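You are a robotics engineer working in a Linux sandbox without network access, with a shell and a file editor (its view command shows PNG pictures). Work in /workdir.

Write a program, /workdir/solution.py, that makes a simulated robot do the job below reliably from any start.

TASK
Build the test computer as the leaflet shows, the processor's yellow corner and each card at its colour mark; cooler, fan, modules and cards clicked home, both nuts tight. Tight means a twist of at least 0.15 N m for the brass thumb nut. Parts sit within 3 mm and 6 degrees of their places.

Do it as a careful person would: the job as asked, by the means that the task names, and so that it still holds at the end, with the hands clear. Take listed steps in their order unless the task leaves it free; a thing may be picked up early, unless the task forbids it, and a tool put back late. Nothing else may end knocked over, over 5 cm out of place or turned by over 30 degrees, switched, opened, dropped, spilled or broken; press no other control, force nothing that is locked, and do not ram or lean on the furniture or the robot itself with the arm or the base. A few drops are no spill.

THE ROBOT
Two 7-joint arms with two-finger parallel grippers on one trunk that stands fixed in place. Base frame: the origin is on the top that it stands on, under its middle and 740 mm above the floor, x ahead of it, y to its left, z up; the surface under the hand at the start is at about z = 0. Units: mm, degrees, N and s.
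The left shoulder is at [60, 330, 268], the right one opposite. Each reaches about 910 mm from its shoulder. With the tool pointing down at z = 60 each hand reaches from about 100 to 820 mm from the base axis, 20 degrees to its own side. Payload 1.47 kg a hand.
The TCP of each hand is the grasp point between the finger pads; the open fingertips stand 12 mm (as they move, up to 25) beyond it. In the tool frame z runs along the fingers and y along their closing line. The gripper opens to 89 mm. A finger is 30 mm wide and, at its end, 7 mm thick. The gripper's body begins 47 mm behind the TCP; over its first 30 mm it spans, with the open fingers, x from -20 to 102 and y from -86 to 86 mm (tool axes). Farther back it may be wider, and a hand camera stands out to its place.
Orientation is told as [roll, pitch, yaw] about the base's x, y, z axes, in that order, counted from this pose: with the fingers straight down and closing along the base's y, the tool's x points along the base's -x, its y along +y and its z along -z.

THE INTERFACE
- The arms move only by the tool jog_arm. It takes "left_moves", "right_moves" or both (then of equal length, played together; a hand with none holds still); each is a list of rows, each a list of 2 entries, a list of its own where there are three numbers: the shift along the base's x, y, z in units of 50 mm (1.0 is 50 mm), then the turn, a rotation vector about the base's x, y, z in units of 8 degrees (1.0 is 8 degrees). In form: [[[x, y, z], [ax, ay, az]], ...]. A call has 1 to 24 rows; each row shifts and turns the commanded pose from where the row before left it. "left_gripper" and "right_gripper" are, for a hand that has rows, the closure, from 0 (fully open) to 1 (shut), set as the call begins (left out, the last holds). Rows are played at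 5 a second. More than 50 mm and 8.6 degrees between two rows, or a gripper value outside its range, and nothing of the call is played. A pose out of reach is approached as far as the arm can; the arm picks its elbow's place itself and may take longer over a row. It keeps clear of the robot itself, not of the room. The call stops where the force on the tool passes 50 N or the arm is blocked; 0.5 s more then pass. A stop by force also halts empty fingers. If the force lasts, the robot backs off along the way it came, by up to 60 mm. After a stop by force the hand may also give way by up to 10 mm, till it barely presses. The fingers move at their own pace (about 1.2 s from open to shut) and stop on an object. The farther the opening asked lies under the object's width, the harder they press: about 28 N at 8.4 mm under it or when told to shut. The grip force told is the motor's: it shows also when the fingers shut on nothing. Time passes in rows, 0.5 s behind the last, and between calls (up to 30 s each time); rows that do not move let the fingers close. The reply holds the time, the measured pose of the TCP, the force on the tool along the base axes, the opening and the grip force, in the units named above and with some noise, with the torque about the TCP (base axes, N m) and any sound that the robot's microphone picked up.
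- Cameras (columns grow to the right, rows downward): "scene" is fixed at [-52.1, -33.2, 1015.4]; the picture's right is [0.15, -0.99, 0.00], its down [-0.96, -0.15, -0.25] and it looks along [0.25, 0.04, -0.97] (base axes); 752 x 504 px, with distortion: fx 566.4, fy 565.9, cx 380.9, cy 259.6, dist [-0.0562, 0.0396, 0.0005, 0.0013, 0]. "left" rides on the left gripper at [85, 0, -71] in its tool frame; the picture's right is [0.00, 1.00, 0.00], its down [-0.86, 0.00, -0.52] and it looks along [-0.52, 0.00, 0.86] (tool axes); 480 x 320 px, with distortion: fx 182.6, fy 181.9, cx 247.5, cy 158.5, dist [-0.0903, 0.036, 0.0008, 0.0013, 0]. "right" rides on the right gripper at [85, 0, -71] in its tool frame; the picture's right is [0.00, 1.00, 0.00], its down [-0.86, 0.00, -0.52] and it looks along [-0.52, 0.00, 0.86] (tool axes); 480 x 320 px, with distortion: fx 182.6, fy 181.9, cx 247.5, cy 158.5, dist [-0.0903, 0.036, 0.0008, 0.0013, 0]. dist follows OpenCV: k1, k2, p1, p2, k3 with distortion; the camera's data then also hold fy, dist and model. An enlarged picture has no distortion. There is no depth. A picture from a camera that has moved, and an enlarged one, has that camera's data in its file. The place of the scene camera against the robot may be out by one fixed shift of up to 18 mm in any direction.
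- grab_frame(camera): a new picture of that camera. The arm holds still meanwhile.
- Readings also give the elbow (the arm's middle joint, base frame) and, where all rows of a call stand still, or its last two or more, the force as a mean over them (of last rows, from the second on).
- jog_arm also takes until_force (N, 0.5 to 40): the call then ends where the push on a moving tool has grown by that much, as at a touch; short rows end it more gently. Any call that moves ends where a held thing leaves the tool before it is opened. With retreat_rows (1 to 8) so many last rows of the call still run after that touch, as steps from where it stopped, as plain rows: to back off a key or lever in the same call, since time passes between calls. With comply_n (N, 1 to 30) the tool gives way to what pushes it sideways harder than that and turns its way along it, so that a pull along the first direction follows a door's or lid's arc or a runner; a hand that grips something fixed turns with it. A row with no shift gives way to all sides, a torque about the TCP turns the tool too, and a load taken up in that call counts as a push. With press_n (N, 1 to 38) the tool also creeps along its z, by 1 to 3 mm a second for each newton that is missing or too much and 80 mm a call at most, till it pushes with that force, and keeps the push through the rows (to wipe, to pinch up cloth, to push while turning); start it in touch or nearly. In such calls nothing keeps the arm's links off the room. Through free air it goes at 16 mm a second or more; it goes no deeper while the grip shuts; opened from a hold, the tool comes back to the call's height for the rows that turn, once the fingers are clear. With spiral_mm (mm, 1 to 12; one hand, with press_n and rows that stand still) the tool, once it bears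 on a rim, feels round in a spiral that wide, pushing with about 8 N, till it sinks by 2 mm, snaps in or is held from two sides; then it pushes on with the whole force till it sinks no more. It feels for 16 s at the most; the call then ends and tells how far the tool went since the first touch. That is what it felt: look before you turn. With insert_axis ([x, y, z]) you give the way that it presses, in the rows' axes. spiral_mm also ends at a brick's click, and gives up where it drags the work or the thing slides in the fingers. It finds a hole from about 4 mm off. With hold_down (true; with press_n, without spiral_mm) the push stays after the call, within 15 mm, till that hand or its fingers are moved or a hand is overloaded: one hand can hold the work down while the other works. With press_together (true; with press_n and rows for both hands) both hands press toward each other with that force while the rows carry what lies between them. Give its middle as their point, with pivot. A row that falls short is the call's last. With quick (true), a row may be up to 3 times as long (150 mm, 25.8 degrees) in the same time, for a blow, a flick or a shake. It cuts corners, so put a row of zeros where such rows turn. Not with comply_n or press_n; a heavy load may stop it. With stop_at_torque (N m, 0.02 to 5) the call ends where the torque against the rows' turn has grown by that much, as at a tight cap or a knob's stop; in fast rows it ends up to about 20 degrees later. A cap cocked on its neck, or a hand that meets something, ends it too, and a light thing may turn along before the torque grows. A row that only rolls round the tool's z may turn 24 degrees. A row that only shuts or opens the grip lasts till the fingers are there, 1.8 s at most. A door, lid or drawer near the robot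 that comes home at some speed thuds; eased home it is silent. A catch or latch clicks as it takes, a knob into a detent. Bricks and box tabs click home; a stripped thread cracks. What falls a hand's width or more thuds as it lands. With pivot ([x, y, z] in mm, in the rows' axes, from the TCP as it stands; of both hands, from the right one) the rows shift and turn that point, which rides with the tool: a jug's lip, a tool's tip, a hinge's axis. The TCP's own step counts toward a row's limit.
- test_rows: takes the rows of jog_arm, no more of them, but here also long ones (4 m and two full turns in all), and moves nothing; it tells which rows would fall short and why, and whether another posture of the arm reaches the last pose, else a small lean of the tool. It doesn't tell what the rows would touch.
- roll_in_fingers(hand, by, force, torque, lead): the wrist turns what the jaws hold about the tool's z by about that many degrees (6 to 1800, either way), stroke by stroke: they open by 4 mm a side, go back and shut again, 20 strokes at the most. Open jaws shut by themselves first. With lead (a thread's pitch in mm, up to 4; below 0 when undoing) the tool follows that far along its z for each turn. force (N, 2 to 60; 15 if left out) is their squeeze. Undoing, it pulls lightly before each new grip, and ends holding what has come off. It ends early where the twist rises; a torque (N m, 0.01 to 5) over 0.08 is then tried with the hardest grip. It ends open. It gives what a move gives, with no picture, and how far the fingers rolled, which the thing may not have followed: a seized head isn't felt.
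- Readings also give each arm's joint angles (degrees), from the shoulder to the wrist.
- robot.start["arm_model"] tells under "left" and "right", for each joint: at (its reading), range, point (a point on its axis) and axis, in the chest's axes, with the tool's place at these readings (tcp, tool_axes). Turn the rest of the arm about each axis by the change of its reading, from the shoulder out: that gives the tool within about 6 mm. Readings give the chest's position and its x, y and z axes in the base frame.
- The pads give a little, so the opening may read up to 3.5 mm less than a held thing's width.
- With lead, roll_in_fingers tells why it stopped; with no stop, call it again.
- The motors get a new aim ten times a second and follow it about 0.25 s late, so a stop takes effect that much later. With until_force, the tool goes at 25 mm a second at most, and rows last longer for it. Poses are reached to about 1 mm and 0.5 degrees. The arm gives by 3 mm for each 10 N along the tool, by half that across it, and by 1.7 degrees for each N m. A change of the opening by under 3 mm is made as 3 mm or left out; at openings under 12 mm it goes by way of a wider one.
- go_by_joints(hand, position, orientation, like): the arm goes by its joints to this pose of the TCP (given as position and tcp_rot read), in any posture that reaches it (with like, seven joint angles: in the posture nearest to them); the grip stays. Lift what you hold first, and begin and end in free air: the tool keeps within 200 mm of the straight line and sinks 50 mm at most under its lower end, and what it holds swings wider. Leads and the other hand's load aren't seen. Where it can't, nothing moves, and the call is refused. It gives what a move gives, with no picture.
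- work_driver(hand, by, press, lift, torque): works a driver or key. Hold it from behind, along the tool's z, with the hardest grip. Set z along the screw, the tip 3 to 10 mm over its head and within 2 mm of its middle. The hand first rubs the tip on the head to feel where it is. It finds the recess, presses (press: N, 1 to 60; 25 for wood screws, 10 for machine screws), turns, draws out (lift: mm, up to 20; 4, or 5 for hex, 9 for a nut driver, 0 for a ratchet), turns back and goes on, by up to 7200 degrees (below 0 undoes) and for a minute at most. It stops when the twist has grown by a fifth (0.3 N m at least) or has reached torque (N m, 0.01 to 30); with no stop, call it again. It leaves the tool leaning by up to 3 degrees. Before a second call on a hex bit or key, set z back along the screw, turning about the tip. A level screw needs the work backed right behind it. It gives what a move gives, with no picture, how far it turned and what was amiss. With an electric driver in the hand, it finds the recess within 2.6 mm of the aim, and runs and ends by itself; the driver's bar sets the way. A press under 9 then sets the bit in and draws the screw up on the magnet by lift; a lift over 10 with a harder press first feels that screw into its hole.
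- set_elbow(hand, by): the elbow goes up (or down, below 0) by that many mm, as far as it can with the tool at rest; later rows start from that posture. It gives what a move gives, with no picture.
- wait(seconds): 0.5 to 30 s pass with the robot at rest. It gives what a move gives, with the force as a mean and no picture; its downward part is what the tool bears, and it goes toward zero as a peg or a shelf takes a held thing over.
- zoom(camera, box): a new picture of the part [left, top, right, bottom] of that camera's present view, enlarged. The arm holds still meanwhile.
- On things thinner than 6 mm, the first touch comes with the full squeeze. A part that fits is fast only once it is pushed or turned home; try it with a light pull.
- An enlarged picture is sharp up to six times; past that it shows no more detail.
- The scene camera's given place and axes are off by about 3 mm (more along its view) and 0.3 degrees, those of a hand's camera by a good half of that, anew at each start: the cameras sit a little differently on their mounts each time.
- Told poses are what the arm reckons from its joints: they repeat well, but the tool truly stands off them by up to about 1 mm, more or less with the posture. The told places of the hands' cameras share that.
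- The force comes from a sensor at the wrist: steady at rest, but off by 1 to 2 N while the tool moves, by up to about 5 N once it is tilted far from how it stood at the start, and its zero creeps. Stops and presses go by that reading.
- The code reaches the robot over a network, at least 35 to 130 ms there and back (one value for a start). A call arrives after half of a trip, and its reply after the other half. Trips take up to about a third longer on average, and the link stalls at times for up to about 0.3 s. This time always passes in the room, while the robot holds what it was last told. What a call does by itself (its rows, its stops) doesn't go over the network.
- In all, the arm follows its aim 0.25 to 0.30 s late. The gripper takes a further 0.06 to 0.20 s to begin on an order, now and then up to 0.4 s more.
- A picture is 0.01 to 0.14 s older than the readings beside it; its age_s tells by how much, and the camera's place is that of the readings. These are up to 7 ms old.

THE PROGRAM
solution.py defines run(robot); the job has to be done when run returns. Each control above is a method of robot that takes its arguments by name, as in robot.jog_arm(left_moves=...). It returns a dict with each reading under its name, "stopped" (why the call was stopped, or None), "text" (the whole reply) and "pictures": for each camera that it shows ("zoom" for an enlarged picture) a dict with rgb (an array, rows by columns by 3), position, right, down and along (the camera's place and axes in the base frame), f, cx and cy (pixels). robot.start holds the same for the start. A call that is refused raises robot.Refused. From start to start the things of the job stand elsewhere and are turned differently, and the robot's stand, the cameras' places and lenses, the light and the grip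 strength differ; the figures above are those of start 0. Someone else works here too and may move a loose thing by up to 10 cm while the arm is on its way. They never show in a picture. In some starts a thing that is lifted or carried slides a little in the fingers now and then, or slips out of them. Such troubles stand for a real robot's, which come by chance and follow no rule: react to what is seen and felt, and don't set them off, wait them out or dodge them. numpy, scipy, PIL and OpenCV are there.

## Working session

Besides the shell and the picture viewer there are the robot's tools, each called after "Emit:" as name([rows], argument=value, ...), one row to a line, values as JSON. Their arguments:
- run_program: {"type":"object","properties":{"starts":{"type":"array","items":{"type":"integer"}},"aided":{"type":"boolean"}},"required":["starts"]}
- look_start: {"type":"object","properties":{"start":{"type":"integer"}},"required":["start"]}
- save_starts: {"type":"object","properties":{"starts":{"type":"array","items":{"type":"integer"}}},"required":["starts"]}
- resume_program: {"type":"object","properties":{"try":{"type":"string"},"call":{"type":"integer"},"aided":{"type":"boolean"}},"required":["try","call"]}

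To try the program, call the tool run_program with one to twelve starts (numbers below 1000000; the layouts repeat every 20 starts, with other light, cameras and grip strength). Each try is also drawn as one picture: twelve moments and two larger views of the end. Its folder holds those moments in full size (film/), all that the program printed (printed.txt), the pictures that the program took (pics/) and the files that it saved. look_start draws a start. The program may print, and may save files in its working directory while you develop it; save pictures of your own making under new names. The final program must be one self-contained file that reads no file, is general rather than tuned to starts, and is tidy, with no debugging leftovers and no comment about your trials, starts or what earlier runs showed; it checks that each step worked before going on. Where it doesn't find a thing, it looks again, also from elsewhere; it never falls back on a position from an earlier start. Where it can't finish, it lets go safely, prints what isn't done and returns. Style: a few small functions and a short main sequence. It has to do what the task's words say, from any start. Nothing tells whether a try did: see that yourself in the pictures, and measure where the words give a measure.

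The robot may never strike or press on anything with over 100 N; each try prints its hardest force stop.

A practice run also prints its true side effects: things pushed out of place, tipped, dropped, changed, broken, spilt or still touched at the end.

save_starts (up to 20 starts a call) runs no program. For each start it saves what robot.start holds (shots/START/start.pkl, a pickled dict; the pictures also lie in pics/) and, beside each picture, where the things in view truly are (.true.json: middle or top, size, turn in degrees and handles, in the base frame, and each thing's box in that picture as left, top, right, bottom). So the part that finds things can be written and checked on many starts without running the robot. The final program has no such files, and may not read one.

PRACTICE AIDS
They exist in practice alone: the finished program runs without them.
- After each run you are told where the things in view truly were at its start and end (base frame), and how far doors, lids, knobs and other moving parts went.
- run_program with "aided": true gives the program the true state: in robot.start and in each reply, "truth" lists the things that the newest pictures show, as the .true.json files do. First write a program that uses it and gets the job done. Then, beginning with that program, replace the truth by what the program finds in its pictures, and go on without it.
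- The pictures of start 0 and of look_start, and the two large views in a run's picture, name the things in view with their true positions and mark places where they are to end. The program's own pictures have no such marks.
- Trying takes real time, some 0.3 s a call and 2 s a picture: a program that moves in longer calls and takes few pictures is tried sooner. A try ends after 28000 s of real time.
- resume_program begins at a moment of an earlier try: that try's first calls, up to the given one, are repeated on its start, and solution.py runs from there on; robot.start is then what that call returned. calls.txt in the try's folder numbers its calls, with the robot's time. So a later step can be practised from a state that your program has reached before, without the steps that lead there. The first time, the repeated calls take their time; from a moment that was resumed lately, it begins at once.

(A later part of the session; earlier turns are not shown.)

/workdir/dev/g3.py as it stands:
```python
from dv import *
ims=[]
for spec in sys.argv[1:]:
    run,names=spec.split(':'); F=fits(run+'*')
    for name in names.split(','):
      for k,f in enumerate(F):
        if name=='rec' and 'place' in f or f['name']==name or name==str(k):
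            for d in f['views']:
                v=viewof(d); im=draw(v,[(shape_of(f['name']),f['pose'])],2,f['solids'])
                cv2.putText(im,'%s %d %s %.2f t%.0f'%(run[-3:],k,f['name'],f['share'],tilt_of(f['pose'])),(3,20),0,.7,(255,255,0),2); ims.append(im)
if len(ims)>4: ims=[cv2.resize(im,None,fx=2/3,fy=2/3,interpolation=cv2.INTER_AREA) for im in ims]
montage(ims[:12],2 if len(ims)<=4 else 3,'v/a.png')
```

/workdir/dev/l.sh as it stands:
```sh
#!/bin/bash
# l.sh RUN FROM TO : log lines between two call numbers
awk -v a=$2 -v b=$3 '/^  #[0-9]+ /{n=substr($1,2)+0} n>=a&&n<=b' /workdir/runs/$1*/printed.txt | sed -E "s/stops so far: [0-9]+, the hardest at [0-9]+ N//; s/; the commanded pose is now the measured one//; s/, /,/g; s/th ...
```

```bash
cd /workdir && python3 dev/sum.py 046 bad 3500
```

```text
##### 046_start70 1 cooler#67: pick right tilt 0.0 tool tilt 0.0 mid [-0 0 11.5] Cr83 Cr82 [g52.1] seat 33.7 0.0 Cs86 Cr74 Cr75 Cr76 Cs95 Cr74 Cr74 Cr74 touch 6.3 <#99 the right tool went since the first touch: [0.7, -0.6, -0.1]> felt [1.1 0.4 -2.2] press True [0.8 0.0 -0.4]
10 nut#456: {rec#121 NUT 0.79 x2 [250 -372 8] tilt 180} pick right tilt 179.7 tool tilt 50.0 mid [-14.9 -0 17.8] Nt93 Nt81 [g23.2] lay [159.2 -151.1 31.2] tool tilt 30.0 part tilt 100.0 margin 18.3 
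   !! nut: the right arm has no free way
      surveyed s498 [] lay [159.2 -151.1 31.2] tool tilt 30.0 part tilt 100.0 margin 18.3 {rec#128 NUT 0.84 x2 [144 -141 12] tilt 90} pick right tilt 90.4 tool tilt 30.4 mid [9.8 -0 17.3] 
   !! nut: the right arm has no free way
      Cs89 Cr98 Cr97 Nt81 {rec#133 NUT 0.77 x1 [147 -143 19] tilt 89} surveyed s526 []
11 nut#526: {rec#134 NUT 0.79 x2 [186 -292 8] tilt 180} pick right tilt 179.8 tool tilt 49.8 mid [-14.8 0 17.8] Nt88 Nt81 [g22.7] lay [337.6 160 31.2] tool tilt 30.0 part tilt 100.0 margin 24.6 {rec#137 NUT 0.88 x2 [354 160 11] tilt 90} pick left tilt 90.4 tool tilt 30.4 mid [9.8 -0 17.3] Nt83 Nt86 [g22.7] lay [370.1 177.4 27.9] tool tilt 60.0 part tilt 0.0 margin 22.6 {rec#140 NUT 0.78 x2 [360 160 9] tilt 2} pick left tilt 0.0 tool tilt 0.0 mid [-0 0 18.6] Nt96 Nt89 [g23.2] seat 35.0 120.0 
   !! REFUSED go_by_joints it found no way there; nothing moved
      
   !! nut: it found no way there; nothing moved
      
   !! REFUSED go_by_joints it found no way there; nothing moved
      
   !! nut: it found no way there; nothing moved
      surveyed s627 [] seat 35.0 120.0 Cs77 Nt79 Sd77 Cs87 Nt82 <#641 the left tool went since the first touch: [-1.0, 1.7, -1.6]> touch 5.7 sank to [-0.5 -1.2 -4.2] pull [2.1 -4.4 -8.1] T.. [g22.7] T-19 Cs78 Nt73 check [-0.4 0.1 0.3] [0.2 -0.0 -0.0]
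10 nut#731: {rec#154 NUT 0.81 x2 [143 -140 13] tilt 92} pick left tilt 92.2 tool tilt 22.2 mid [8.6 0 17.3] Nt82 Nt67 [g22.7] <#753 heard: thud | stopped in row 7 (left hand): the held thing left the tool> 
   !! nut: the left hand met something
      Cs88 Cr98 Cr98 {rec#160 NUT 0.76 x1 [120 -128 19] tilt 92} surveyed s765 [] {rec#161 NUT 0.73 x2 [116 -125 12] tilt 88} pick left tilt 87.8 tool tilt 47.8 mid [-11.5 -0 15.4] Nt58 Nt51 [g22.7] lay [148.7 -155.1 31.2] tool tilt 30.0 part tilt 10.0 margin 12.1 {rec#164 NUT 0.86 x2 [140 -141 8] tilt 2} pick left tilt 0.0 tool tilt 0.0 mid [-0 -0 18.6] Nt87 Nt70 [g22.7] seat 35.0 -60.0 Cs87 Nt73 Nt70 Nt69 Sd68 Cs77 Nt81 touch 6.0 sank to [-0.3 -0.9 -5.1] pull [2.3 -2.3 -5.4] T.. [g22.7] T-19 Cs80 Nt85 check [0.1 0.2 -0.0] [-0.1 0.0 0.0]
RESULT built real 1401 cpu 197 zoo 205/94 go_ 151/185 jog 557/894 wai 12/8
##### 046_start71 RESULT built real 1023 cpu 96 zoo 148/59 go_ 97/105 jog 475/737 wai 2/1
##### 046_start72 3 regulator#161: pick right tilt 1.7 tool tilt 0.0 mid [0 4.2 32.5] Rr83 Rr69 [g1.6] <#176 stopped in row 6 (right hand): the held thing left the tool> Fs100 Rr17(#75 -1,0,-1,-1,-1,-0) Rr36(#76 -6,0,-21,-1,0,0) Rr25(#77 -6,-0,-1,-0,-2,0) 
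   !! regulator: it is not seen in the fingers
      Cs78 Cr71 Cr81 My83 My90 Cd92 Cd88 Cd72 Br79 Nt89 Nt92 {rec#89 REGULATOR 0.59 x1 [325 -257 30] tilt 5} surveyed s199 [] {rec#90 REGULATOR 0.71 x2 [328 -247 31] tilt 3} pick right tilt 0.0 tool tilt 0.0 mid [0 4.2 32.5] Rr90 Rr81 [g1.6] Fs94 Rr80 tilt -0.5 seat 35.0 0.0 Cs92 Cs92 touch 6.1 press True [-0.5 -0.2 -0.9]
7 card#359: pick left tilt 3.7 tool tilt 10.0 mid [9.1 6.7 41.2] Cd85 Cd83 [g1.6] Fs80 Cd77 tilt 0.5 seat 35.0 0.0 Cs71 Cs81 touch 6.4 press False [-3.3 -0.0 -5.7] Fs82 Cd75 tilt 0.5 seat 34.4 0.0 Cs74 Cs79 <#408 TOUCH> 
   !! card: the left hand met something
      Cs90 Cr83 Cr85 Cd81 Br4(#129 -0,-1,0,-0,0,1) surveyed s426 [] Fs81 Cd45(#134 1,-0,-1,2,-2,0) Cd58(#135 3,0,5,1,-4,0) Cd59(#136 3,0,5,1,-4,0) tilt 0.6 seat 29.6 0.0 Cs78 Cs89 touch 6.2 press False [-6.6 0.0 -3.6] Fs82 Cd55(#140 -1,0,2,0,-5,0) Cd57(#141 -1,0,2,1,-5,0) Cd57(#142 -1,0,2,1,-5,-0) tilt 0.4 seat 21.2 0.0 Cs81 Cs91 touch 6.5 press False [-4.9 -0.9 -6.4] 
   !! card: it did not go in
      Cs87 Cr80 Cr74 Cd74 Br4(#149 -0,-0,0,-0,0,0) surveyed s485 [] Fs82 Cd57 Cd58 Cd58 tilt 0.7 seat 20.1 0.0 Cs83 Cs78 touch 6.7 press False [-4.8 0.1 -6.2] Fs83 Cd63 Cd63 Cd62 tilt 0.9 seat 18.4 0.0 Cs84 Cs94 touch 6.6 press False [-2.3 0.9 -6.1] 
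   !! card: it did not go in
      Cs86 Cr80 Cr77 Cd78 Br12(#169 -1,-3,0,0,-0,-10) surveyed s543 [] Fs78 Cd64 Cd65 Cd65 tilt 0.9 seat 16.5 0.0 Cs83 Cs85 touch 9.7 press False [-4.1 -1.0 -8.9] Fs84 Cd61 Cd59 Cd59 tilt 0.4 seat 14.8 0.0 Cs86 Cs83 touch 6.7 press False [-3.6 -0.5 -7.0] 
   !! card: it did not go in
      Cs87 Cr80 Cr78 Cd75 Br29(#189 0,-7,0,0,-0,-5) surveyed s602 [] Fs83 Cd65 Cd68 Cd67 tilt 1.2 seat 13.4 0.0 Cs86 Cs85 touch 7.1 press False [-5.0 0.9 -6.6] Fs83 Cd57 Cd57 Cd57 tilt 1.9 seat 11.7 0.0 Cs85 Cs81 touch 7.1 press True [-1.5 -2.5 1.1]
9 clamp bar#692: pick left tilt 0.0 tool tilt 19.9 mid [0.4 0 26.5] Br85 Br90 [g14.0] seat 35.0 0.0 Cs75 Br77 Sd82 Cs20(#218 -0,0,0,0,0,-0) 
   !! clamp bar: the chassis is not where it was
      surveyed s733 [] seat 35.0 0.0 Cs79 Br75 Br76 Br77 Sd82 Cs20(#229 0,-0,-0,-0,-0,0) 
   !! clamp bar: the chassis is not where it was
      surveyed s759 [] seat 35.0 0.0 Cs79 Br79 Sd73 Cs16(#238 0,-0,-0,-0,0,0) 
   !! clamp bar: the chassis is not where it was
      surveyed s785 [] seat 35.0 0.0 Cs79 Br83 Sd80 Cs20(#247 0,-0,0,-0,-0,0) 
   !! clamp bar: the chassis is not where it was
      surveyed s810 [] seat 35.0 0.0 Cs77 Br72 Br70 Br73 Sd80 Cs16(#258 0,0,0,0,0,0) 
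   !! clamp bar: the chassis is not where it was
      surveyed s835 [] seat 35.0 0.0 Cs74 Br74 Br74 Br73 Sd75 Cs12(#269 -0,0,0,0,-0,-0) 
   !! clamp bar: the chassis is not where it was
      surveyed s860 [] seat 35.0 0.0 Cs75 Br79 Sd77 Cs12(#278 -0,0,0,0,0,0) 
   !! clamp bar: the chassis is not where it was
      surveyed s885 [] seat 35.0 0.0 Cs72 Br79 Sd89 Cs12(#287 -0,0,0,0,0,0) 
   !! clamp bar: the chassis is not where it was
      surveyed s910 [] seat 35.0 0.0 Cs77 Br76 Sd75 Cs12(#296 0,-0,0,0,0,0) 
   !! clamp bar: the chassis is not where it was
      surveyed s935 [] seat 35.0 0.0 Cs76 Br76 Sd84 Cs12(#305 0,-0,0,-0,-0,0) 
   !! clamp bar: the chassis is not where it was
      surveyed s960 [] seat 35.0 0.0 Cs74 Br75 Br76 Br76 Sd80 Cs8(#316 0,-0,0,0,0,0) 
   !! clamp bar: the chassis is not where it was
      surveyed s985 [] seat 35.0 0.0 Cs79 Br75 Br75 Br74 Sd86 Cs8(#327 -0,0,0,0,0,0) 
   !! clamp bar: the chassis is not where it was
      lay [300.1 -430.1 33.8] tool tilt 25.0 part tilt 0.7 margin 20.0 
   !! While drawing back: the left arm has no free way
     
RESULT [9, 10, 11] real 1170 cpu 179 zoo 347/160 go_ 185/204 jog 444/584 wai 34/22
##### 046_start73 10 nut#446: {rec#111 NUT 0.87 x2 [224 -278 17] tilt 1} pick left tilt 0.0 tool tilt 0.0 mid [-0 0 18.6] Nt90 Nt79 [g23.8] seat -0.5 -60.0 
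   !! REFUSED go_by_joints it found no way there; nothing moved
      
   !! nut: it found no way there; nothing moved
      Cs73 Cr96(#115 5,-0,-1,-0,0,-0) surveyed s485 [] seat -4.8 60.0 Cs75 Nt69 Nt68 Nt68 Sd80 Cs83 Nt75 touch 11.6 sank to [0.8 -1.5 -6.5] pull [3.6 -1.8 -7.1] T.. [g22.6] T-15 Cs86 Nt79 check [0.1 0.1 0.0] [0.1 -0.2 -0.1]
11 nut#591: {rec#127 NUT 0.84 x2 [171 -269 18] tilt 2} pick left tilt 0.0 tool tilt 0.0 mid [-0 -0 18.6] Nt94 Nt91 <#611 left hand out of reach, approached as far as the arm can: row 1 (row 1: the arm would meet the robot's body; short by 21.0 mm and 0.0 degrees)> <#612 left hand out of reach, approached as far as the arm can: row 1 (row 1: the arm would meet the robot's body; short by 21.0 mm and 0.0 degrees)> <#613 left hand out of reach, approached as far as the arm can: row 1 (row 1: the arm would meet the robot's body; short by 21.0 mm and 0.0 degrees)> <#614 left hand out of reach, approached as far as the arm can: row 1 (row 1: the arm would meet the robot's body; short by 21.0 mm and 0.0 degrees)> <#615 left hand out of reach, approached as far as the arm can: row 1 (row 1: the arm would meet the robot's body; short by 21.0 mm and 0.0 degrees)> 
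   !! nut: the left hand was held up
      Cs76 Cr96 Cr77 {rec#133 NUT 0.93 x1 [167 -268 13] tilt 1} surveyed s629 [] {rec#134 NUT 0.82 x2 [171 -269 17] tilt 1} pick left tilt 0.0 tool tilt 0.0 mid [-0 -0 18.6] Nt92 Nt84 [g23.0] <#653 stopped in row 5 (left hand): the held thing left the tool> seat 35.0 120.0 Cs93 Nt12(#138 -1,0,-0,-0,0,0) Nt32(#139 3,-0,5,0,0,-0) Nt20(#140 3,-0,4,0,-1,-0) 
   !! nut: it is not seen in the fingers
      Cs72 Cr96 Cr77 {rec#144 NUT 0.09 x1 [491 208 22] tilt 110} {rec#145 NUT 0.14 x1 [200 82 22] tilt 102} {rec#146 NUT 0.05 x1 [475 -22 21] tilt 96} {rec#147 NUT 0.09 x1 [482 85 18] tilt 74} {rec#148 NUT 0.11 x1 [490 268 19] tilt 94} {rec#149 NUT 0.02 x1 [489 257 22] tilt 133} {rec#150 NUT 0.94 x1 [173 -272 19] tilt 41} surveyed s679 [] {rec#151 NUT 0.92 x2 [176 -273 20] tilt 44} pick right tilt 44.0 tool tilt 44.0 mid [-12.4 0 17.1] Nt97 Nt85 [g23.0] lay [407.3 180 26.6] tool tilt 0.0 part tilt 0.0 margin 25.2 {rec#154 NUT 0.81 x2 [420 181 6] tilt 1} pick left tilt 0.0 tool tilt 0.0 mid [-0 0 18.6] Nt90 Nt84 [g22.6] seat 35.0 0.0 Cs82 Nt76 Sd70 Cs85 Nt73 Nt73 Nt73 touch 5.3 sank to [0.0 -0.4 -5.1] pull [3.1 -2.2 -7.6] T.. [g22.6] T-16 Cs86 Nt85 check [-0.0 -0.1 -0.4] [0.2 0.1 0.0]
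RESULT built real 1280 cpu 216 zoo 187/92 go_ 125/150 jog 527/794 wai 8/4
```

```bash
cd /workdir && dev/l.sh 046_start72 375 410 200; echo; dev/l.sh 046_start72 660 692 200
```

```text
 #375 644s jog l p[239.2,428.1,224.2] r[0.0,-10.1,169.7] F[-0.2,0.1,-1.0] g1.6/24 
 #376 646s go_ l p[363.3,266.5,297.6] r[-6.6,-0.9,-172.5] F[-0.5,0.2,-0.7] g1.6/23 [35,-32,-14,133,-13,82,32] 
 #377 648s go_ l p[330.1,-29.8,289.8] r[-0.2,0.2,-162.7] F[-0.4,0.0,-0.4] g1.6/24 [50,-5,3,113,0,73,70] 
 fit#117 FINGER_BACKS 0.80 [-1.59 -0. -0.55 0. -0. 0. ]
 fit#118 CARD 0.77 [ 0.91 0. 1.53 0.54 -0.23 0. ]
 * tilt 0.53
 * seat 35.0 0.0
 #379 650s go_ l p[288.5,98.2,306.4] r[-0.9,2.1,-166.2] F[-0.3,0.1,-0.9] g1.6/25 [66,-32,-15,132,-10,79,69] 
 #380 652s go_ l p[219.7,168.4,225.2] r[0.2,-9.9,179.9] F[-0.3,0.1,-1.0] g1.6/24 [86,-57,-36,152,-21,84,68] 
 #381 653s jog l p[220.1,193.0,225.0] r[0.2,-9.9,-180.0] F[-0.4,0.2,-0.9] g1.6/23 
 #383 654s jog l p[220.0,143.0,225.4] r[0.2,-9.9,-180.0] F[-0.2,0.4,-0.7] g1.6/25 
 fit#119 CHASSIS 0.71 [-0.5 0.06 0.35 0.01 0. 0.04]
 #385 656s jog l p[219.7,168.4,224.9] r[0.1,-9.9,-180.0] F[-0.4,-0.4,-0.6] g1.6/24 
 #386 661s jog l {'force': 8} p[219.5,168.4,122.3] r[0.2,-9.9,-180.0] F[-0.3,-0.1,-0.4] g1.6/24 
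 fit#120 CHASSIS 0.81 [ 0.03 -0.06 0. -0. 0.01 0. ]
 #388 663s jog l {'force': 6} p[219.5,168.1,114.1] r[0.2,-9.9,-180.0] F[-0.4,-0.1,-0.8] g1.6/24 
 #389 664s jog l {'force': 4} p[219.7,168.1,109.9] r[0.2,-10.0,-180.0] F[-0.6,0.3,0.2] g1.6/24 stopped in row 5 (left hand): TOUCH
 * touch 6.46
 #390 667s jog l p[218.4,168.4,109.7] r[0.2,-10.0,-180.0] F[-4.2,0.3,9.4] g1.6/24 
 #391 670s jog l p[216.9,168.4,109.8] r[0.2,-9.9,-180.0] F[-7.5,0.2,17.6] g1.6/24 
 #392 672s jog l p[217.4,168.4,109.7] r[0.5,-9.5,-179.9] F[-2.2,0.3,23.0] g1.6/24 
 #393 674s jog l p[217.4,168.0,109.7] r[0.2,-9.5,-179.8] F[-2.1,0.5,3.8] g1.6/24 
 * press False [-3.38 -0.03 -5.77]
 #394 676s jog l p[218.0,168.2,128.7] r[0.3,-9.5,-179.9] F[-0.1,-0.7,-0.8] g1.6/24 
 #395 678s jog l p[217.4,168.3,225.0] r[0.3,-9.5,-179.9] F[-0.1,-0.1,-0.7] g1.6/23 
 #396 679s go_ l p[288.0,94.4,296.9] r[-0.7,0.5,-166.7] F[-0.6,-0.6,-0.6] g1.6/23 [65,-30,-15,133,-8,78,68] 
 #397 680s go_ l p[330.0,-29.9,289.0] r[0.0,0.2,-162.6] F[-0.5,-0.1,-1.0] g1.6/25 [52,-6,1,113,0,72,71] 
 fit#121 FINGER_BACKS 0.82 [-1.27 -0. -0.58 0. -0. 0. ]
 fit#122 CARD 0.75 [ 0.25 -0. -0.06 0.52 -0.41 0. ]
 * tilt 0.52
 * seat 34.42 0.0
 #399 682s go_ l p[286.9,98.3,304.5] r[-0.3,1.7,-166.1] F[-0.2,-0.2,-0.5] g1.6/24 [68,-32,-16,133,-10,78,70] 
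 #400 684s go_ l p[219.0,167.9,225.2] r[-0.1,-9.4,-180.0] F[-0.2,0.0,-0.7] g1.6/24 [86,-57,-36,152,-21,84,69] 
 #401 685s jog l p[219.2,192.8,225.4] r[-0.1,-9.4,-179.9] F[-0.2,-0.2,-1.2] g1.6/24 
 #403 686s jog l p[219.3,142.9,225.0] r[-0.1,-9.4,-179.9] F[-0.4,-0.1,-0.6] g1.6/24 
 fit#123 CHASSIS 0.74 [ 0.03 0.01 -0.18 0.01 0. -0.01]
 #405 688s jog l p[219.2,168.6,225.2] r[-0.1,-9.4,-179.9] F[-0.3,-0.2,-0.8] g1.6/24 
 #406 693s jog l {'force': 8} p[218.7,168.1,122.2] r[-0.1,-9.4,-179.9] F[-0.4,-0.1,-0.8] g1.6/24 
 fit#124 CHASSIS 0.79 [0.02 0.01 0.01 0. 0. 0. ]
 #408 695s jog l {'force': 6} p[219.0,167.5,117.0] r[-0.1,-9.4,-179.9] F[-0.5,0.0,0.5] g1.6/24 stopped in row 2 (left hand): TOUCH
card: the left hand met something
 #410 698s jog r {'gripper': 0.75} p[345.0,-350.4,499.1] r[-0.1,0.0,-179.9] F[-0.2,-0.3,0.0] g22.0/0 

 #660 1046s go_ l p[234.8,383.5,224.1] r[-0.3,20.2,-9.9] F[-0.7,0.6,0.2] g10.0/0 [-51,-52,33,151,12,92,136] 
 #661 1048s jog l {'gripper': 0.79} p[234.9,383.3,224.2] r[-0.2,20.1,-10.5] F[-0.5,0.4,0.3] g18.8/0 
 fit#205 CARD 0.80 [ 1.97 -0.71 -0. 0. 0.13 -0.18]
 #663 1053s jog l {'force': 8} p[233.7,381.0,131.9] r[0.0,19.9,-10.4] F[-0.8,0.0,0.2] g18.8/0 
 fit#206 CARD 0.73 [ 0.05 0.01 0. -0. -0.15 0.01]
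 #665 1054s jog l {'force': 8} p[233.8,381.0,131.9] r[0.0,19.9,-10.4] F[-0.8,0.1,0.3] g18.8/0 
 #666 1057s jog l {'force': 6} p[234.1,381.1,98.9] r[0.0,19.9,-10.4] F[-0.7,0.5,0.0] g18.8/0 
 #667 1058s jog l {'force': 4} p[233.9,381.4,95.8] r[0.0,19.9,-10.4] F[-0.7,0.7,0.1] g18.8/0 
 #668 1060s jog l {'gripper': 1.0} p[234.0,381.6,95.8] r[0.2,19.9,-10.3] F[-0.4,1.6,0.1] g1.6/24 
 #669 1062s jog l p[233.9,381.3,115.9] r[0.0,19.9,-10.4] F[-0.8,0.5,-0.6] g1.6/24 
 #670 1064s jog l p[233.5,381.4,224.8] r[0.0,19.9,-10.4] F[-0.6,0.5,-0.6] g1.6/24 
 #671 1067s go_ l p[348.0,218.9,286.6] r[-5.6,3.5,-90.9] F[-0.6,0.5,-0.8] g1.6/24 [1,-29,17,132,6,82,104] 
 #672 1068s go_ l p[329.1,-30.3,289.3] r[-0.1,0.2,-162.6] F[-0.5,0.1,-0.5] g1.6/24 [50,-6,3,113,0,72,71] 
 fit#207 FINGER_BACKS 0.86 [-1.08 -0. -0.98 0. 0. 0. ]
 fit#208 CARD 0.73 [-2.32 0. 2.77 0.1 1.29 0. ]
 fit#209 CARD 0.72 [-2.45 0. 2.87 0.09 1.39 0. ]
 fit#210 CARD 0.72 [-2.47 0. 2.86 0.07 1.42 0. ]
 * tilt 0.09
 * seat 35.0 0.0
 #674 1072s go_ l p[284.0,58.5,261.1] r[8.6,-3.1,98.6] F[-0.7,0.5,-0.7] g1.6/24 [46,-18,1,129,6,77,-36] 
 #675 1075s go_ l p[222.7,127.3,227.7] r[0.1,18.8,0.0] F[-0.6,0.5,-0.6] g1.6/24 [42,-30,-1,144,12,81,-143] 
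 #676 1076s jog l p[222.2,102.7,228.0] r[0.0,18.7,-0.1] F[-0.5,0.5,-0.3] g1.6/24 
 #678 1078s jog l p[222.9,152.9,227.4] r[0.0,18.7,-0.1] F[-0.7,0.7,-0.3] g1.6/24 
 fit#211 CHASSIS 0.94 [-1.4 -2.36 -0.32 0.01 0.01 0.16]
 #680 1080s jog l p[221.5,125.2,227.6] r[0.0,18.7,-0.1] F[-0.7,0.3,-0.8] g1.6/23 
 #681 1085s jog l {'force': 8} p[221.6,125.3,123.9] r[0.0,18.7,-0.1] F[-0.7,0.5,-0.2] g1.6/23 
 fit#212 CHASSIS 0.79 [ 0.16 -0.04 -0. -0. -0. -0.01]
 #683 1086s jog l {'force': 6} p[221.8,125.2,115.8] r[0.0,18.7,-0.1] F[-0.6,0.8,-0.4] g1.6/23 
 #684 1088s jog l {'force': 6} p[221.8,125.1,115.9] r[0.0,18.7,-0.1] F[-0.7,0.7,-0.4] g1.6/24 
 #685 1089s jog l {'force': 4} p[222.2,125.2,110.6] r[0.0,18.6,-0.1] F[0.3,0.5,-0.8] g1.6/24 stopped in row 5 (left hand): TOUCH
 * touch 5.4
 #686 1092s jog l p[222.9,124.6,109.3] r[0.0,18.4,0.0] F[2.2,1.0,3.0] g1.6/24 
 #687 1094s jog l p[223.1,124.9,107.7] r[-0.1,18.6,0.0] F[1.0,0.7,7.7] g1.6/24 
 #688 1097s jog l p[222.8,125.5,105.1] r[-0.1,18.4,-0.1] F[1.3,0.1,7.2] g1.6/24 heard: snap
 #689 1098s jog l p[222.6,124.4,105.0] r[0.2,18.5,0.1] F[-0.3,0.9,0.6] g1.6/24 
 * press True [-0.64 -0.45 -0. ]
 #690 1100s jog l {'gripper': 0.89} p[222.6,124.4,105.0] r[0.2,18.5,0.1] F[-0.5,0.6,0.1] g10.0/0 
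 #691 1102s jog l p[222.0,124.8,125.0] r[0.2,18.5,0.1] F[-0.6,0.4,0.0] g10.0/0 
 #692 1104s jog l p[222.3,125.2,171.5] r[0.2,18.5,0.1] F[-0.7,0.2,-0.1] g10.0/0 
== 9 clamp bar call 692
```

```bash
cd /workdir && dev/l.sh 046_start70 476 530 200 | grep -v 'fit#'; echo; dev/l.sh 046_start70 600 630 200 | grep -v 'fit#'
```

```text
 #476 844s jog r {'force': 8} p[251.6,-368.5,55.4] r[0.1,50.0,65.7] F[-1.8,-1.4,0.4] g33.6/0 
 #478 846s jog r {'force': 8} p[251.6,-368.5,55.4] r[0.1,50.0,65.7] F[-1.7,-1.4,0.3] g33.6/0 
 #479 848s jog r {'force': 6} p[251.2,-368.6,32.7] r[0.1,50.0,65.7] F[-1.8,-1.2,0.3] g33.6/0 
 #480 849s jog r {'force': 4} p[251.3,-368.4,30.5] r[0.1,50.0,65.7] F[-1.8,-1.4,0.2] g33.6/0 
 #481 852s jog r {'gripper': 1.0} p[251.3,-368.4,30.5] r[0.1,50.0,65.7] F[-1.8,-1.4,0.3] g23.2/28 
 #482 854s jog r p[251.1,-369.0,50.0] r[0.1,50.0,65.7] F[-1.8,-1.3,-0.3] g23.2/28 
 #483 856s jog r p[251.4,-368.3,174.1] r[0.1,50.0,65.7] F[-1.8,-1.4,-0.2] g23.2/28 
 * lay [ 159.22 -151.1 31.27] tool tilt 30.0 part tilt 100.0 margin 18.32
nut: the right arm has no free way
 #486 860s go_ r p[388.5,-190.4,192.9] r[-3.7,42.7,92.4] F[-1.8,-0.6,0.5] g23.2/28 [131,37,-96,130,-3,72,116] 
 #487 862s go_ r p[422.8,52.5,221.3] r[-10.1,28.0,119.7] F[-0.6,-0.1,1.0] g23.2/28 [116,29,-68,106,-4,63,110] 
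 #488 864s go_ r p[502.7,-103.6,204.6] r[22.8,27.8,145.6] F[-1.2,-0.3,0.6] g23.2/28 [81,24,-46,102,-16,75,81] 
 #489 866s go_ r p[536.4,-272.0,235.5] r[41.9,10.4,159.8] F[-1.9,-1.3,0.1] g23.2/28 [47,20,-27,99,-28,87,51] 
 #490 868s go_ r p[468.6,-319.3,371.1] r[19.4,-3.7,163.5] F[-0.7,-0.7,0.2] g23.2/28 [41,-4,-28,97,-17,99,28] 
 #491 869s go_ r p[344.6,-349.6,499.7] r[-0.1,0.1,-179.9] F[0.3,-0.2,0.1] g23.2/28 [14,-28,-11,96,-5,111,3] 
 #492 871s go_ l p[345.2,350.4,499.6] r[0.1,0.1,179.9] F[0.2,-0.6,0.9] g88.8/0 [55,-35,-30,95,-19,115,21] 
 * surveyed s498 []
 * lay [ 159.22 -151.1 31.27] tool tilt 30.0 part tilt 100.0 margin 18.32
 #499 875s go_ r p[254.4,-188.1,354.5] r[-8.7,-14.5,177.7] F[0.4,-0.8,-0.4] g23.2/28 [5,-40,10,129,19,102,18] 
 #500 876s go_ r p[158.9,-151.0,172.5] r[-0.1,-30.0,150.1] F[0.6,-1.5,-0.9] g23.2/28 [-4,-52,31,162,43,93,32] 
 #501 882s jog r {'force': 8} p[158.8,-151.0,56.6] r[-0.1,-30.0,150.1] F[0.7,-1.4,-0.8] g23.2/28 
 #502 886s jog r {'force': 2.5} p[159.0,-150.7,29.2] r[0.0,-30.0,150.1] F[0.5,-1.4,0.0] g23.2/28 stopped in row 16 (right hand): TOUCH
 #503 888s jog r {'gripper': 0.6} p[159.0,-150.7,29.2] r[-0.1,-30.0,150.1] F[0.6,-1.4,-0.4] g34.7/0 
 #504 890s jog r p[159.3,-150.7,48.9] r[-0.1,-30.0,150.1] F[0.6,-1.3,-0.7] g34.7/0 
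 #505 892s jog r p[158.4,-151.5,172.8] r[-0.1,-30.0,150.1] F[0.8,-1.3,-0.6] g34.7/0 
 #506 894s go_ r p[169.4,-139.2,188.9] r[0.0,0.3,-179.8] F[0.2,-0.4,0.3] g34.7/0 [16,-66,37,162,34,81,27] 
 #507 897s jog r {'gripper': 0.0} p[169.4,-139.2,188.7] r[0.0,0.3,-179.9] F[0.1,-0.4,0.4] g88.5/0 
 #508 900s jog r p[170.3,-114.6,189.6] r[-0.1,-0.1,-179.9] F[0.3,-0.4,0.4] g88.5/0 
 #510 901s jog r p[170.0,-164.8,189.0] r[-0.1,-0.1,-179.9] F[0.0,-0.4,0.5] g88.5/0 
 rec#128 NUT 0.84 x2 [ 144. -141. 12.] tilt 90
 #512 914s go_ r p[238.3,-178.7,379.3] r[-4.7,-0.4,-169.5] F[0.7,-0.7,0.5] g88.5/0 [16,-49,10,130,12,97,14] 
 #513 916s go_ r p[345.5,-350.8,500.3] r[0.0,0.1,-179.7] F[0.0,-0.3,0.5] g88.5/0 [14,-27,-11,96,-5,111,2] 
 * pick right tilt 90.48 tool tilt 30.49 mid [ 9.89 -0. 17.31]
nut: the right arm has no free way
 #518 923s go_ r p[345.3,-350.4,500.1] r[0.0,0.1,-179.7] F[0.1,-0.4,0.5] g88.5/0 [14,-27,-11,96,-5,111,3] 
 #519 924s go_ l p[345.3,350.4,499.5] r[0.1,0.1,179.9] F[0.2,-0.6,1.1] g88.8/0 [55,-35,-30,95,-19,115,21] 
 rec#133 NUT 0.77 x1 [ 147. -143. 19.] tilt 89
 * surveyed s526 []
== 11 nut call 526
 #527 939s go_ l p[388.9,-1.1,425.4] r[-0.4,9.2,-158.8] F[0.3,-0.7,0.7] g88.8/0 [63,-2,-12,88,-9,92,71] 
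 #528 941s go_ l p[208.1,-271.6,188.5] r[0.1,0.2,-135.0] F[0.5,-0.6,0.7] g88.8/0 [77,31,0,81,0,68,121] 
 #529 942s jog l {'gripper': 0.0} p[208.1,-271.5,189.0] r[0.1,0.1,-135.0] F[0.3,-0.5,0.7] g88.8/0 
 #530 944s jog l p[190.4,-253.3,189.3] r[0.1,0.1,-135.0] F[0.3,-0.7,0.7] g88.8/0 

 #600 1124s go_ l p[360.0,159.7,168.8] r[0.0,0.1,-37.0] F[-0.1,-0.7,0.8] g88.8/0 [149,36,-124,145,34,62,145] 
 #601 1127s jog l {'gripper': 0.62} p[360.1,159.7,168.8] r[0.0,0.1,-37.1] F[-0.2,-0.6,0.6] g33.6/0 
 #603 1133s jog l {'force': 8} p[360.5,159.1,51.1] r[0.0,0.2,-37.0] F[-0.1,-0.5,0.8] g33.6/0 
 #604 1135s jog l {'force': 8} p[360.3,160.5,52.1] r[0.1,-0.3,-37.0] F[0.0,-0.6,0.6] g33.6/0 
 #606 1136s jog l {'force': 8} p[360.3,160.5,52.1] r[0.1,-0.3,-37.0] F[0.0,-0.5,0.8] g33.6/0 
 #607 1138s jog l {'force': 6} p[360.6,160.8,28.8] r[0.1,-0.3,-37.0] F[-0.1,-0.5,1.0] g33.6/0 
 #608 1140s jog l {'force': 4} p[360.4,160.9,26.4] r[0.1,-0.3,-37.0] F[0.0,-0.5,0.8] g33.6/0 
 #609 1143s jog l {'gripper': 1.0} p[360.4,160.8,26.4] r[0.1,-0.3,-37.0] F[-0.1,-0.5,0.9] g23.2/28 
 #610 1145s jog l p[359.9,162.3,45.4] r[0.0,-0.3,-37.0] F[-0.1,-0.4,0.0] g23.2/28 
 #611 1148s jog l p[359.9,161.7,169.8] r[0.0,-0.4,-37.0] F[-0.3,-0.7,0.3] g23.2/28 
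 * seat 35.0 120.0
 #612 1150s go_ l p[429.5,161.1,218.3] r[-1.5,8.8,-71.0] F[-0.3,-0.5,0.4] g23.2/28 [134,17,-112,124,10,70,125] 
 REFUSED go_by_joints it found no way there; nothing moved
nut: it found no way there; nothing moved
 #615 1153s go_ r p[345.2,-349.8,500.0] r[-0.1,0.2,-180.0] F[0.2,-0.2,0.5] g88.8/0 [14,-27,-11,96,-5,111,3] 
 REFUSED go_by_joints it found no way there; nothing moved
nut: it found no way there; nothing moved
 #618 1156s go_ r p[345.2,-349.8,500.0] r[-0.1,0.2,-180.0] F[0.3,-0.2,0.5] g88.8/0 [14,-27,-11,96,-5,111,3] 
 #619 1159s go_ l p[563.5,418.3,416.5] r[8.3,-5.2,-79.2] F[-0.1,-0.4,0.1] g23.2/28 [94,-7,-100,86,-3,84,94] 
 #620 1162s go_ l p[485.3,330.3,430.0] r[24.4,-27.6,-155.6] F[0.3,-1.1,0.0] g23.2/28 [101,-44,-79,81,-7,107,54] 
 #621 1164s go_ l p[344.7,350.1,500.3] r[-0.1,-0.1,-179.9] F[-0.2,-0.4,0.2] g23.2/28 [55,-35,-30,94,-19,116,21] 
 * surveyed s627 []
 * seat 35.0 120.0
 #628 1169s go_ l p[369.6,92.3,378.3] r[-2.3,4.1,170.4] F[-0.1,-0.4,0.4] g23.2/28 [60,-19,-16,111,-10,85,36] 
 #629 1171s go_ l p[256.1,-61.4,182.8] r[-0.1,-0.1,167.2] F[-0.2,-0.4,0.1] g23.2/28 [67,-3,-4,128,0,55,51] 
 #630 1173s jog l p[261.3,-37.6,183.2] r[-0.1,-0.1,167.2] F[-0.4,-0.5,0.1] g23.2/28 
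```

```bash
cd /workdir && export PYTHONPATH=$PYTHONPATH:dev && python3 dev/g3.py 046_start72:118,120,212,218 && dev/l.sh 046_start72 427 660 150 | grep -E "jog l p.*F\[[^]]*,([3-9]|[1-9][0-9])\.[0-9]\]|touch|press|TOUCH"
```

```text
 #441 731s jog l {'force': 4} p[216.7,167.9,115.1] r[0.0,-5.8,179.7] F[-0.7,0.0,0.6] g1.6/24 stopped in row 5 (left hand): TOUCH
 * touch 6.22
 #442 733s jog l p[216.1,168.2,115.2] r[0.1,-5.7,179.7] F[-1.9,0.1,8.3] g1.6/24 
 #443 736s jog l p[214.6,167.9,115.1] r[0.2,-5.7,179.6] F[-8.5,0.1,16.7] g1.6/24 
 #444 738s jog l p[212.8,167.6,114.2] r[0.4,-5.9,179.2] F[-3.1,-0.1,20.2] g1.6/23 
 #445 741s jog l p[210.3,168.0,113.2] r[0.5,-5.4,179.5] F[-8.1,-0.1,25.3] g1.6/24 
 #446 743s jog l p[210.3,167.9,113.2] r[0.5,-5.4,179.5] F[-1.4,-0.1,3.4] g1.6/24 
 * press False [-6.65 0.08 -3.68]
 #463 769s jog l {'force': 4} p[216.2,167.8,117.7] r[0.1,-0.8,180.0] F[-0.8,-0.3,0.7] g1.6/24 stopped in row 5 (left hand): TOUCH
 * touch 6.51
 #464 772s jog l p[215.3,168.1,117.8] r[0.2,-0.8,-179.9] F[-4.2,-0.2,9.3] g1.6/24 
 #465 774s jog l p[213.5,168.7,117.9] r[0.4,-0.7,-179.9] F[-6.3,-0.2,16.7] g1.6/24 
 #466 777s jog l p[211.2,168.6,117.7] r[0.6,-0.6,-179.9] F[-10.0,-0.1,23.4] g1.6/24 
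 * press False [-4.95 -0.91 -6.45]
 #499 813s jog l {'force': 4} p[215.7,168.0,117.8] r[-0.1,-0.3,179.9] F[-0.7,-0.3,0.7] g1.6/24 stopped in row 5 (left hand): TOUCH
 * touch 6.72
 #500 815s jog l p[214.1,168.1,117.5] r[0.0,-0.4,179.9] F[-4.3,0.2,8.8] g1.6/24 
 #501 818s jog l p[212.9,168.3,117.6] r[0.3,-0.2,179.9] F[-5.5,0.1,16.0] g1.6/24 
 #502 821s jog l p[210.6,168.0,117.3] r[0.5,0.3,-180.0] F[-7.5,0.0,22.4] g1.6/24 
 #503 822s jog l p[210.6,167.9,117.3] r[0.5,0.4,-180.0] F[-1.4,0.2,3.3] g1.6/24 
 * press False [-4.89 0.16 -6.22]
 #520 846s jog l {'force': 4} p[215.3,167.7,117.5] r[0.1,0.6,180.0] F[-0.8,0.3,0.3] g1.6/24 stopped in row 5 (left hand): TOUCH
 * touch 6.66
 #521 849s jog l p[214.8,167.6,117.0] r[0.0,0.8,-179.6] F[-3.2,0.2,8.3] g1.6/24 
 #522 851s jog l p[213.6,167.3,117.1] r[0.2,1.0,-179.6] F[-5.3,0.4,15.3] g1.6/24 
 #523 854s jog l p[212.8,167.4,117.1] r[0.3,1.2,-179.5] F[-4.9,0.3,20.9] g1.6/24 
 #524 857s jog l p[212.7,167.3,116.9] r[0.7,1.5,-179.6] F[-2.8,0.2,25.6] g1.6/24 
 * press False [-2.32 0.9 -6.1 ]
 #558 894s jog l {'force': 4} p[215.3,167.2,119.7] r[-0.1,2.3,-180.0] F[-1.0,0.4,0.3] g1.6/23 stopped in row 3 (left hand): TOUCH
 * touch 9.73
 #559 897s jog l p[214.7,168.1,119.6] r[0.0,2.4,-179.9] F[-3.8,0.0,7.9] g1.6/24 
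 #560 899s jog l p[212.7,168.1,119.4] r[0.1,2.3,-179.9] F[-6.8,0.4,14.3] g1.6/24 
 #561 902s jog l p[210.0,168.1,118.9] r[0.3,2.4,-179.9] F[-8.9,-0.1,20.8] g1.6/23 
 * press False [-4.15 -1.01 -8.98]
 #580 929s jog l {'force': 4} p[214.1,168.3,118.3] r[0.0,3.0,-179.9] F[-0.8,-0.2,0.4] g1.6/24 stopped in row 5 (left hand): TOUCH
 * touch 6.76
 #581 932s jog l p[213.5,168.6,118.5] r[0.3,3.0,-179.9] F[-4.0,-0.2,8.5] g1.6/23 
 #582 934s jog l p[212.0,168.6,118.5] r[0.5,3.1,-179.8] F[-5.0,0.3,15.0] g1.6/24 
 #583 937s jog l p[210.2,168.5,118.4] r[0.6,3.3,-179.8] F[-10.1,-0.3,22.6] g1.6/24 
 * press False [-3.6 -0.5 -7.08]
 #619 976s jog l {'force': 4} p[214.7,167.2,118.7] r[0.0,3.8,179.7] F[-0.5,0.0,0.7] g1.6/24 stopped in row 5 (left hand): TOUCH
 * touch 7.15
 #620 979s jog l p[212.7,167.5,118.4] r[0.1,3.6,179.8] F[-4.0,0.1,9.1] g1.6/24 
 #621 982s jog l p[211.4,167.3,118.1] r[0.3,3.9,179.8] F[-7.1,0.1,16.0] g1.6/25 
 #622 984s jog l p[210.9,167.4,117.9] r[0.6,4.2,-180.0] F[-4.5,0.1,20.4] g1.6/24 
 #623 987s jog l p[208.4,166.9,117.7] r[0.8,4.6,-179.9] F[-6.4,-0.2,27.1] g1.6/24 
 #624 988s jog l p[208.3,167.0,117.8] r[0.6,4.7,-179.4] F[-1.0,0.4,3.9] g1.6/24 
 * press False [-5.02 0.98 -6.62]
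 #645 1019s jog l {'force': 4} p[213.0,167.7,118.0] r[0.0,5.0,-179.8] F[-0.8,0.1,0.5] g1.6/24 stopped in row 4 (left hand): TOUCH
 * touch 7.11
 #646 1021s jog l p[212.1,168.7,116.0] r[-0.2,5.0,-180.0] F[-1.4,0.0,3.9] g1.6/24 
 #647 1024s jog l p[211.6,169.0,114.7] r[-0.1,5.5,-179.9] F[-0.9,0.0,6.9] g1.6/23 
 #648 1027s jog l p[210.7,169.7,112.1] r[0.0,5.6,-179.9] F[-1.0,-0.2,9.0] g1.6/24 
 #649 1029s jog l p[211.0,169.9,110.5] r[0.1,5.6,-179.9] F[0.6,-0.3,10.6] g1.6/24 
 #650 1032s jog l p[211.6,170.3,109.7] r[0.3,5.7,-179.8] F[1.0,0.0,15.3] g1.6/24 heard: snap
 * press True [-1.5 -2.59 1.17]
```

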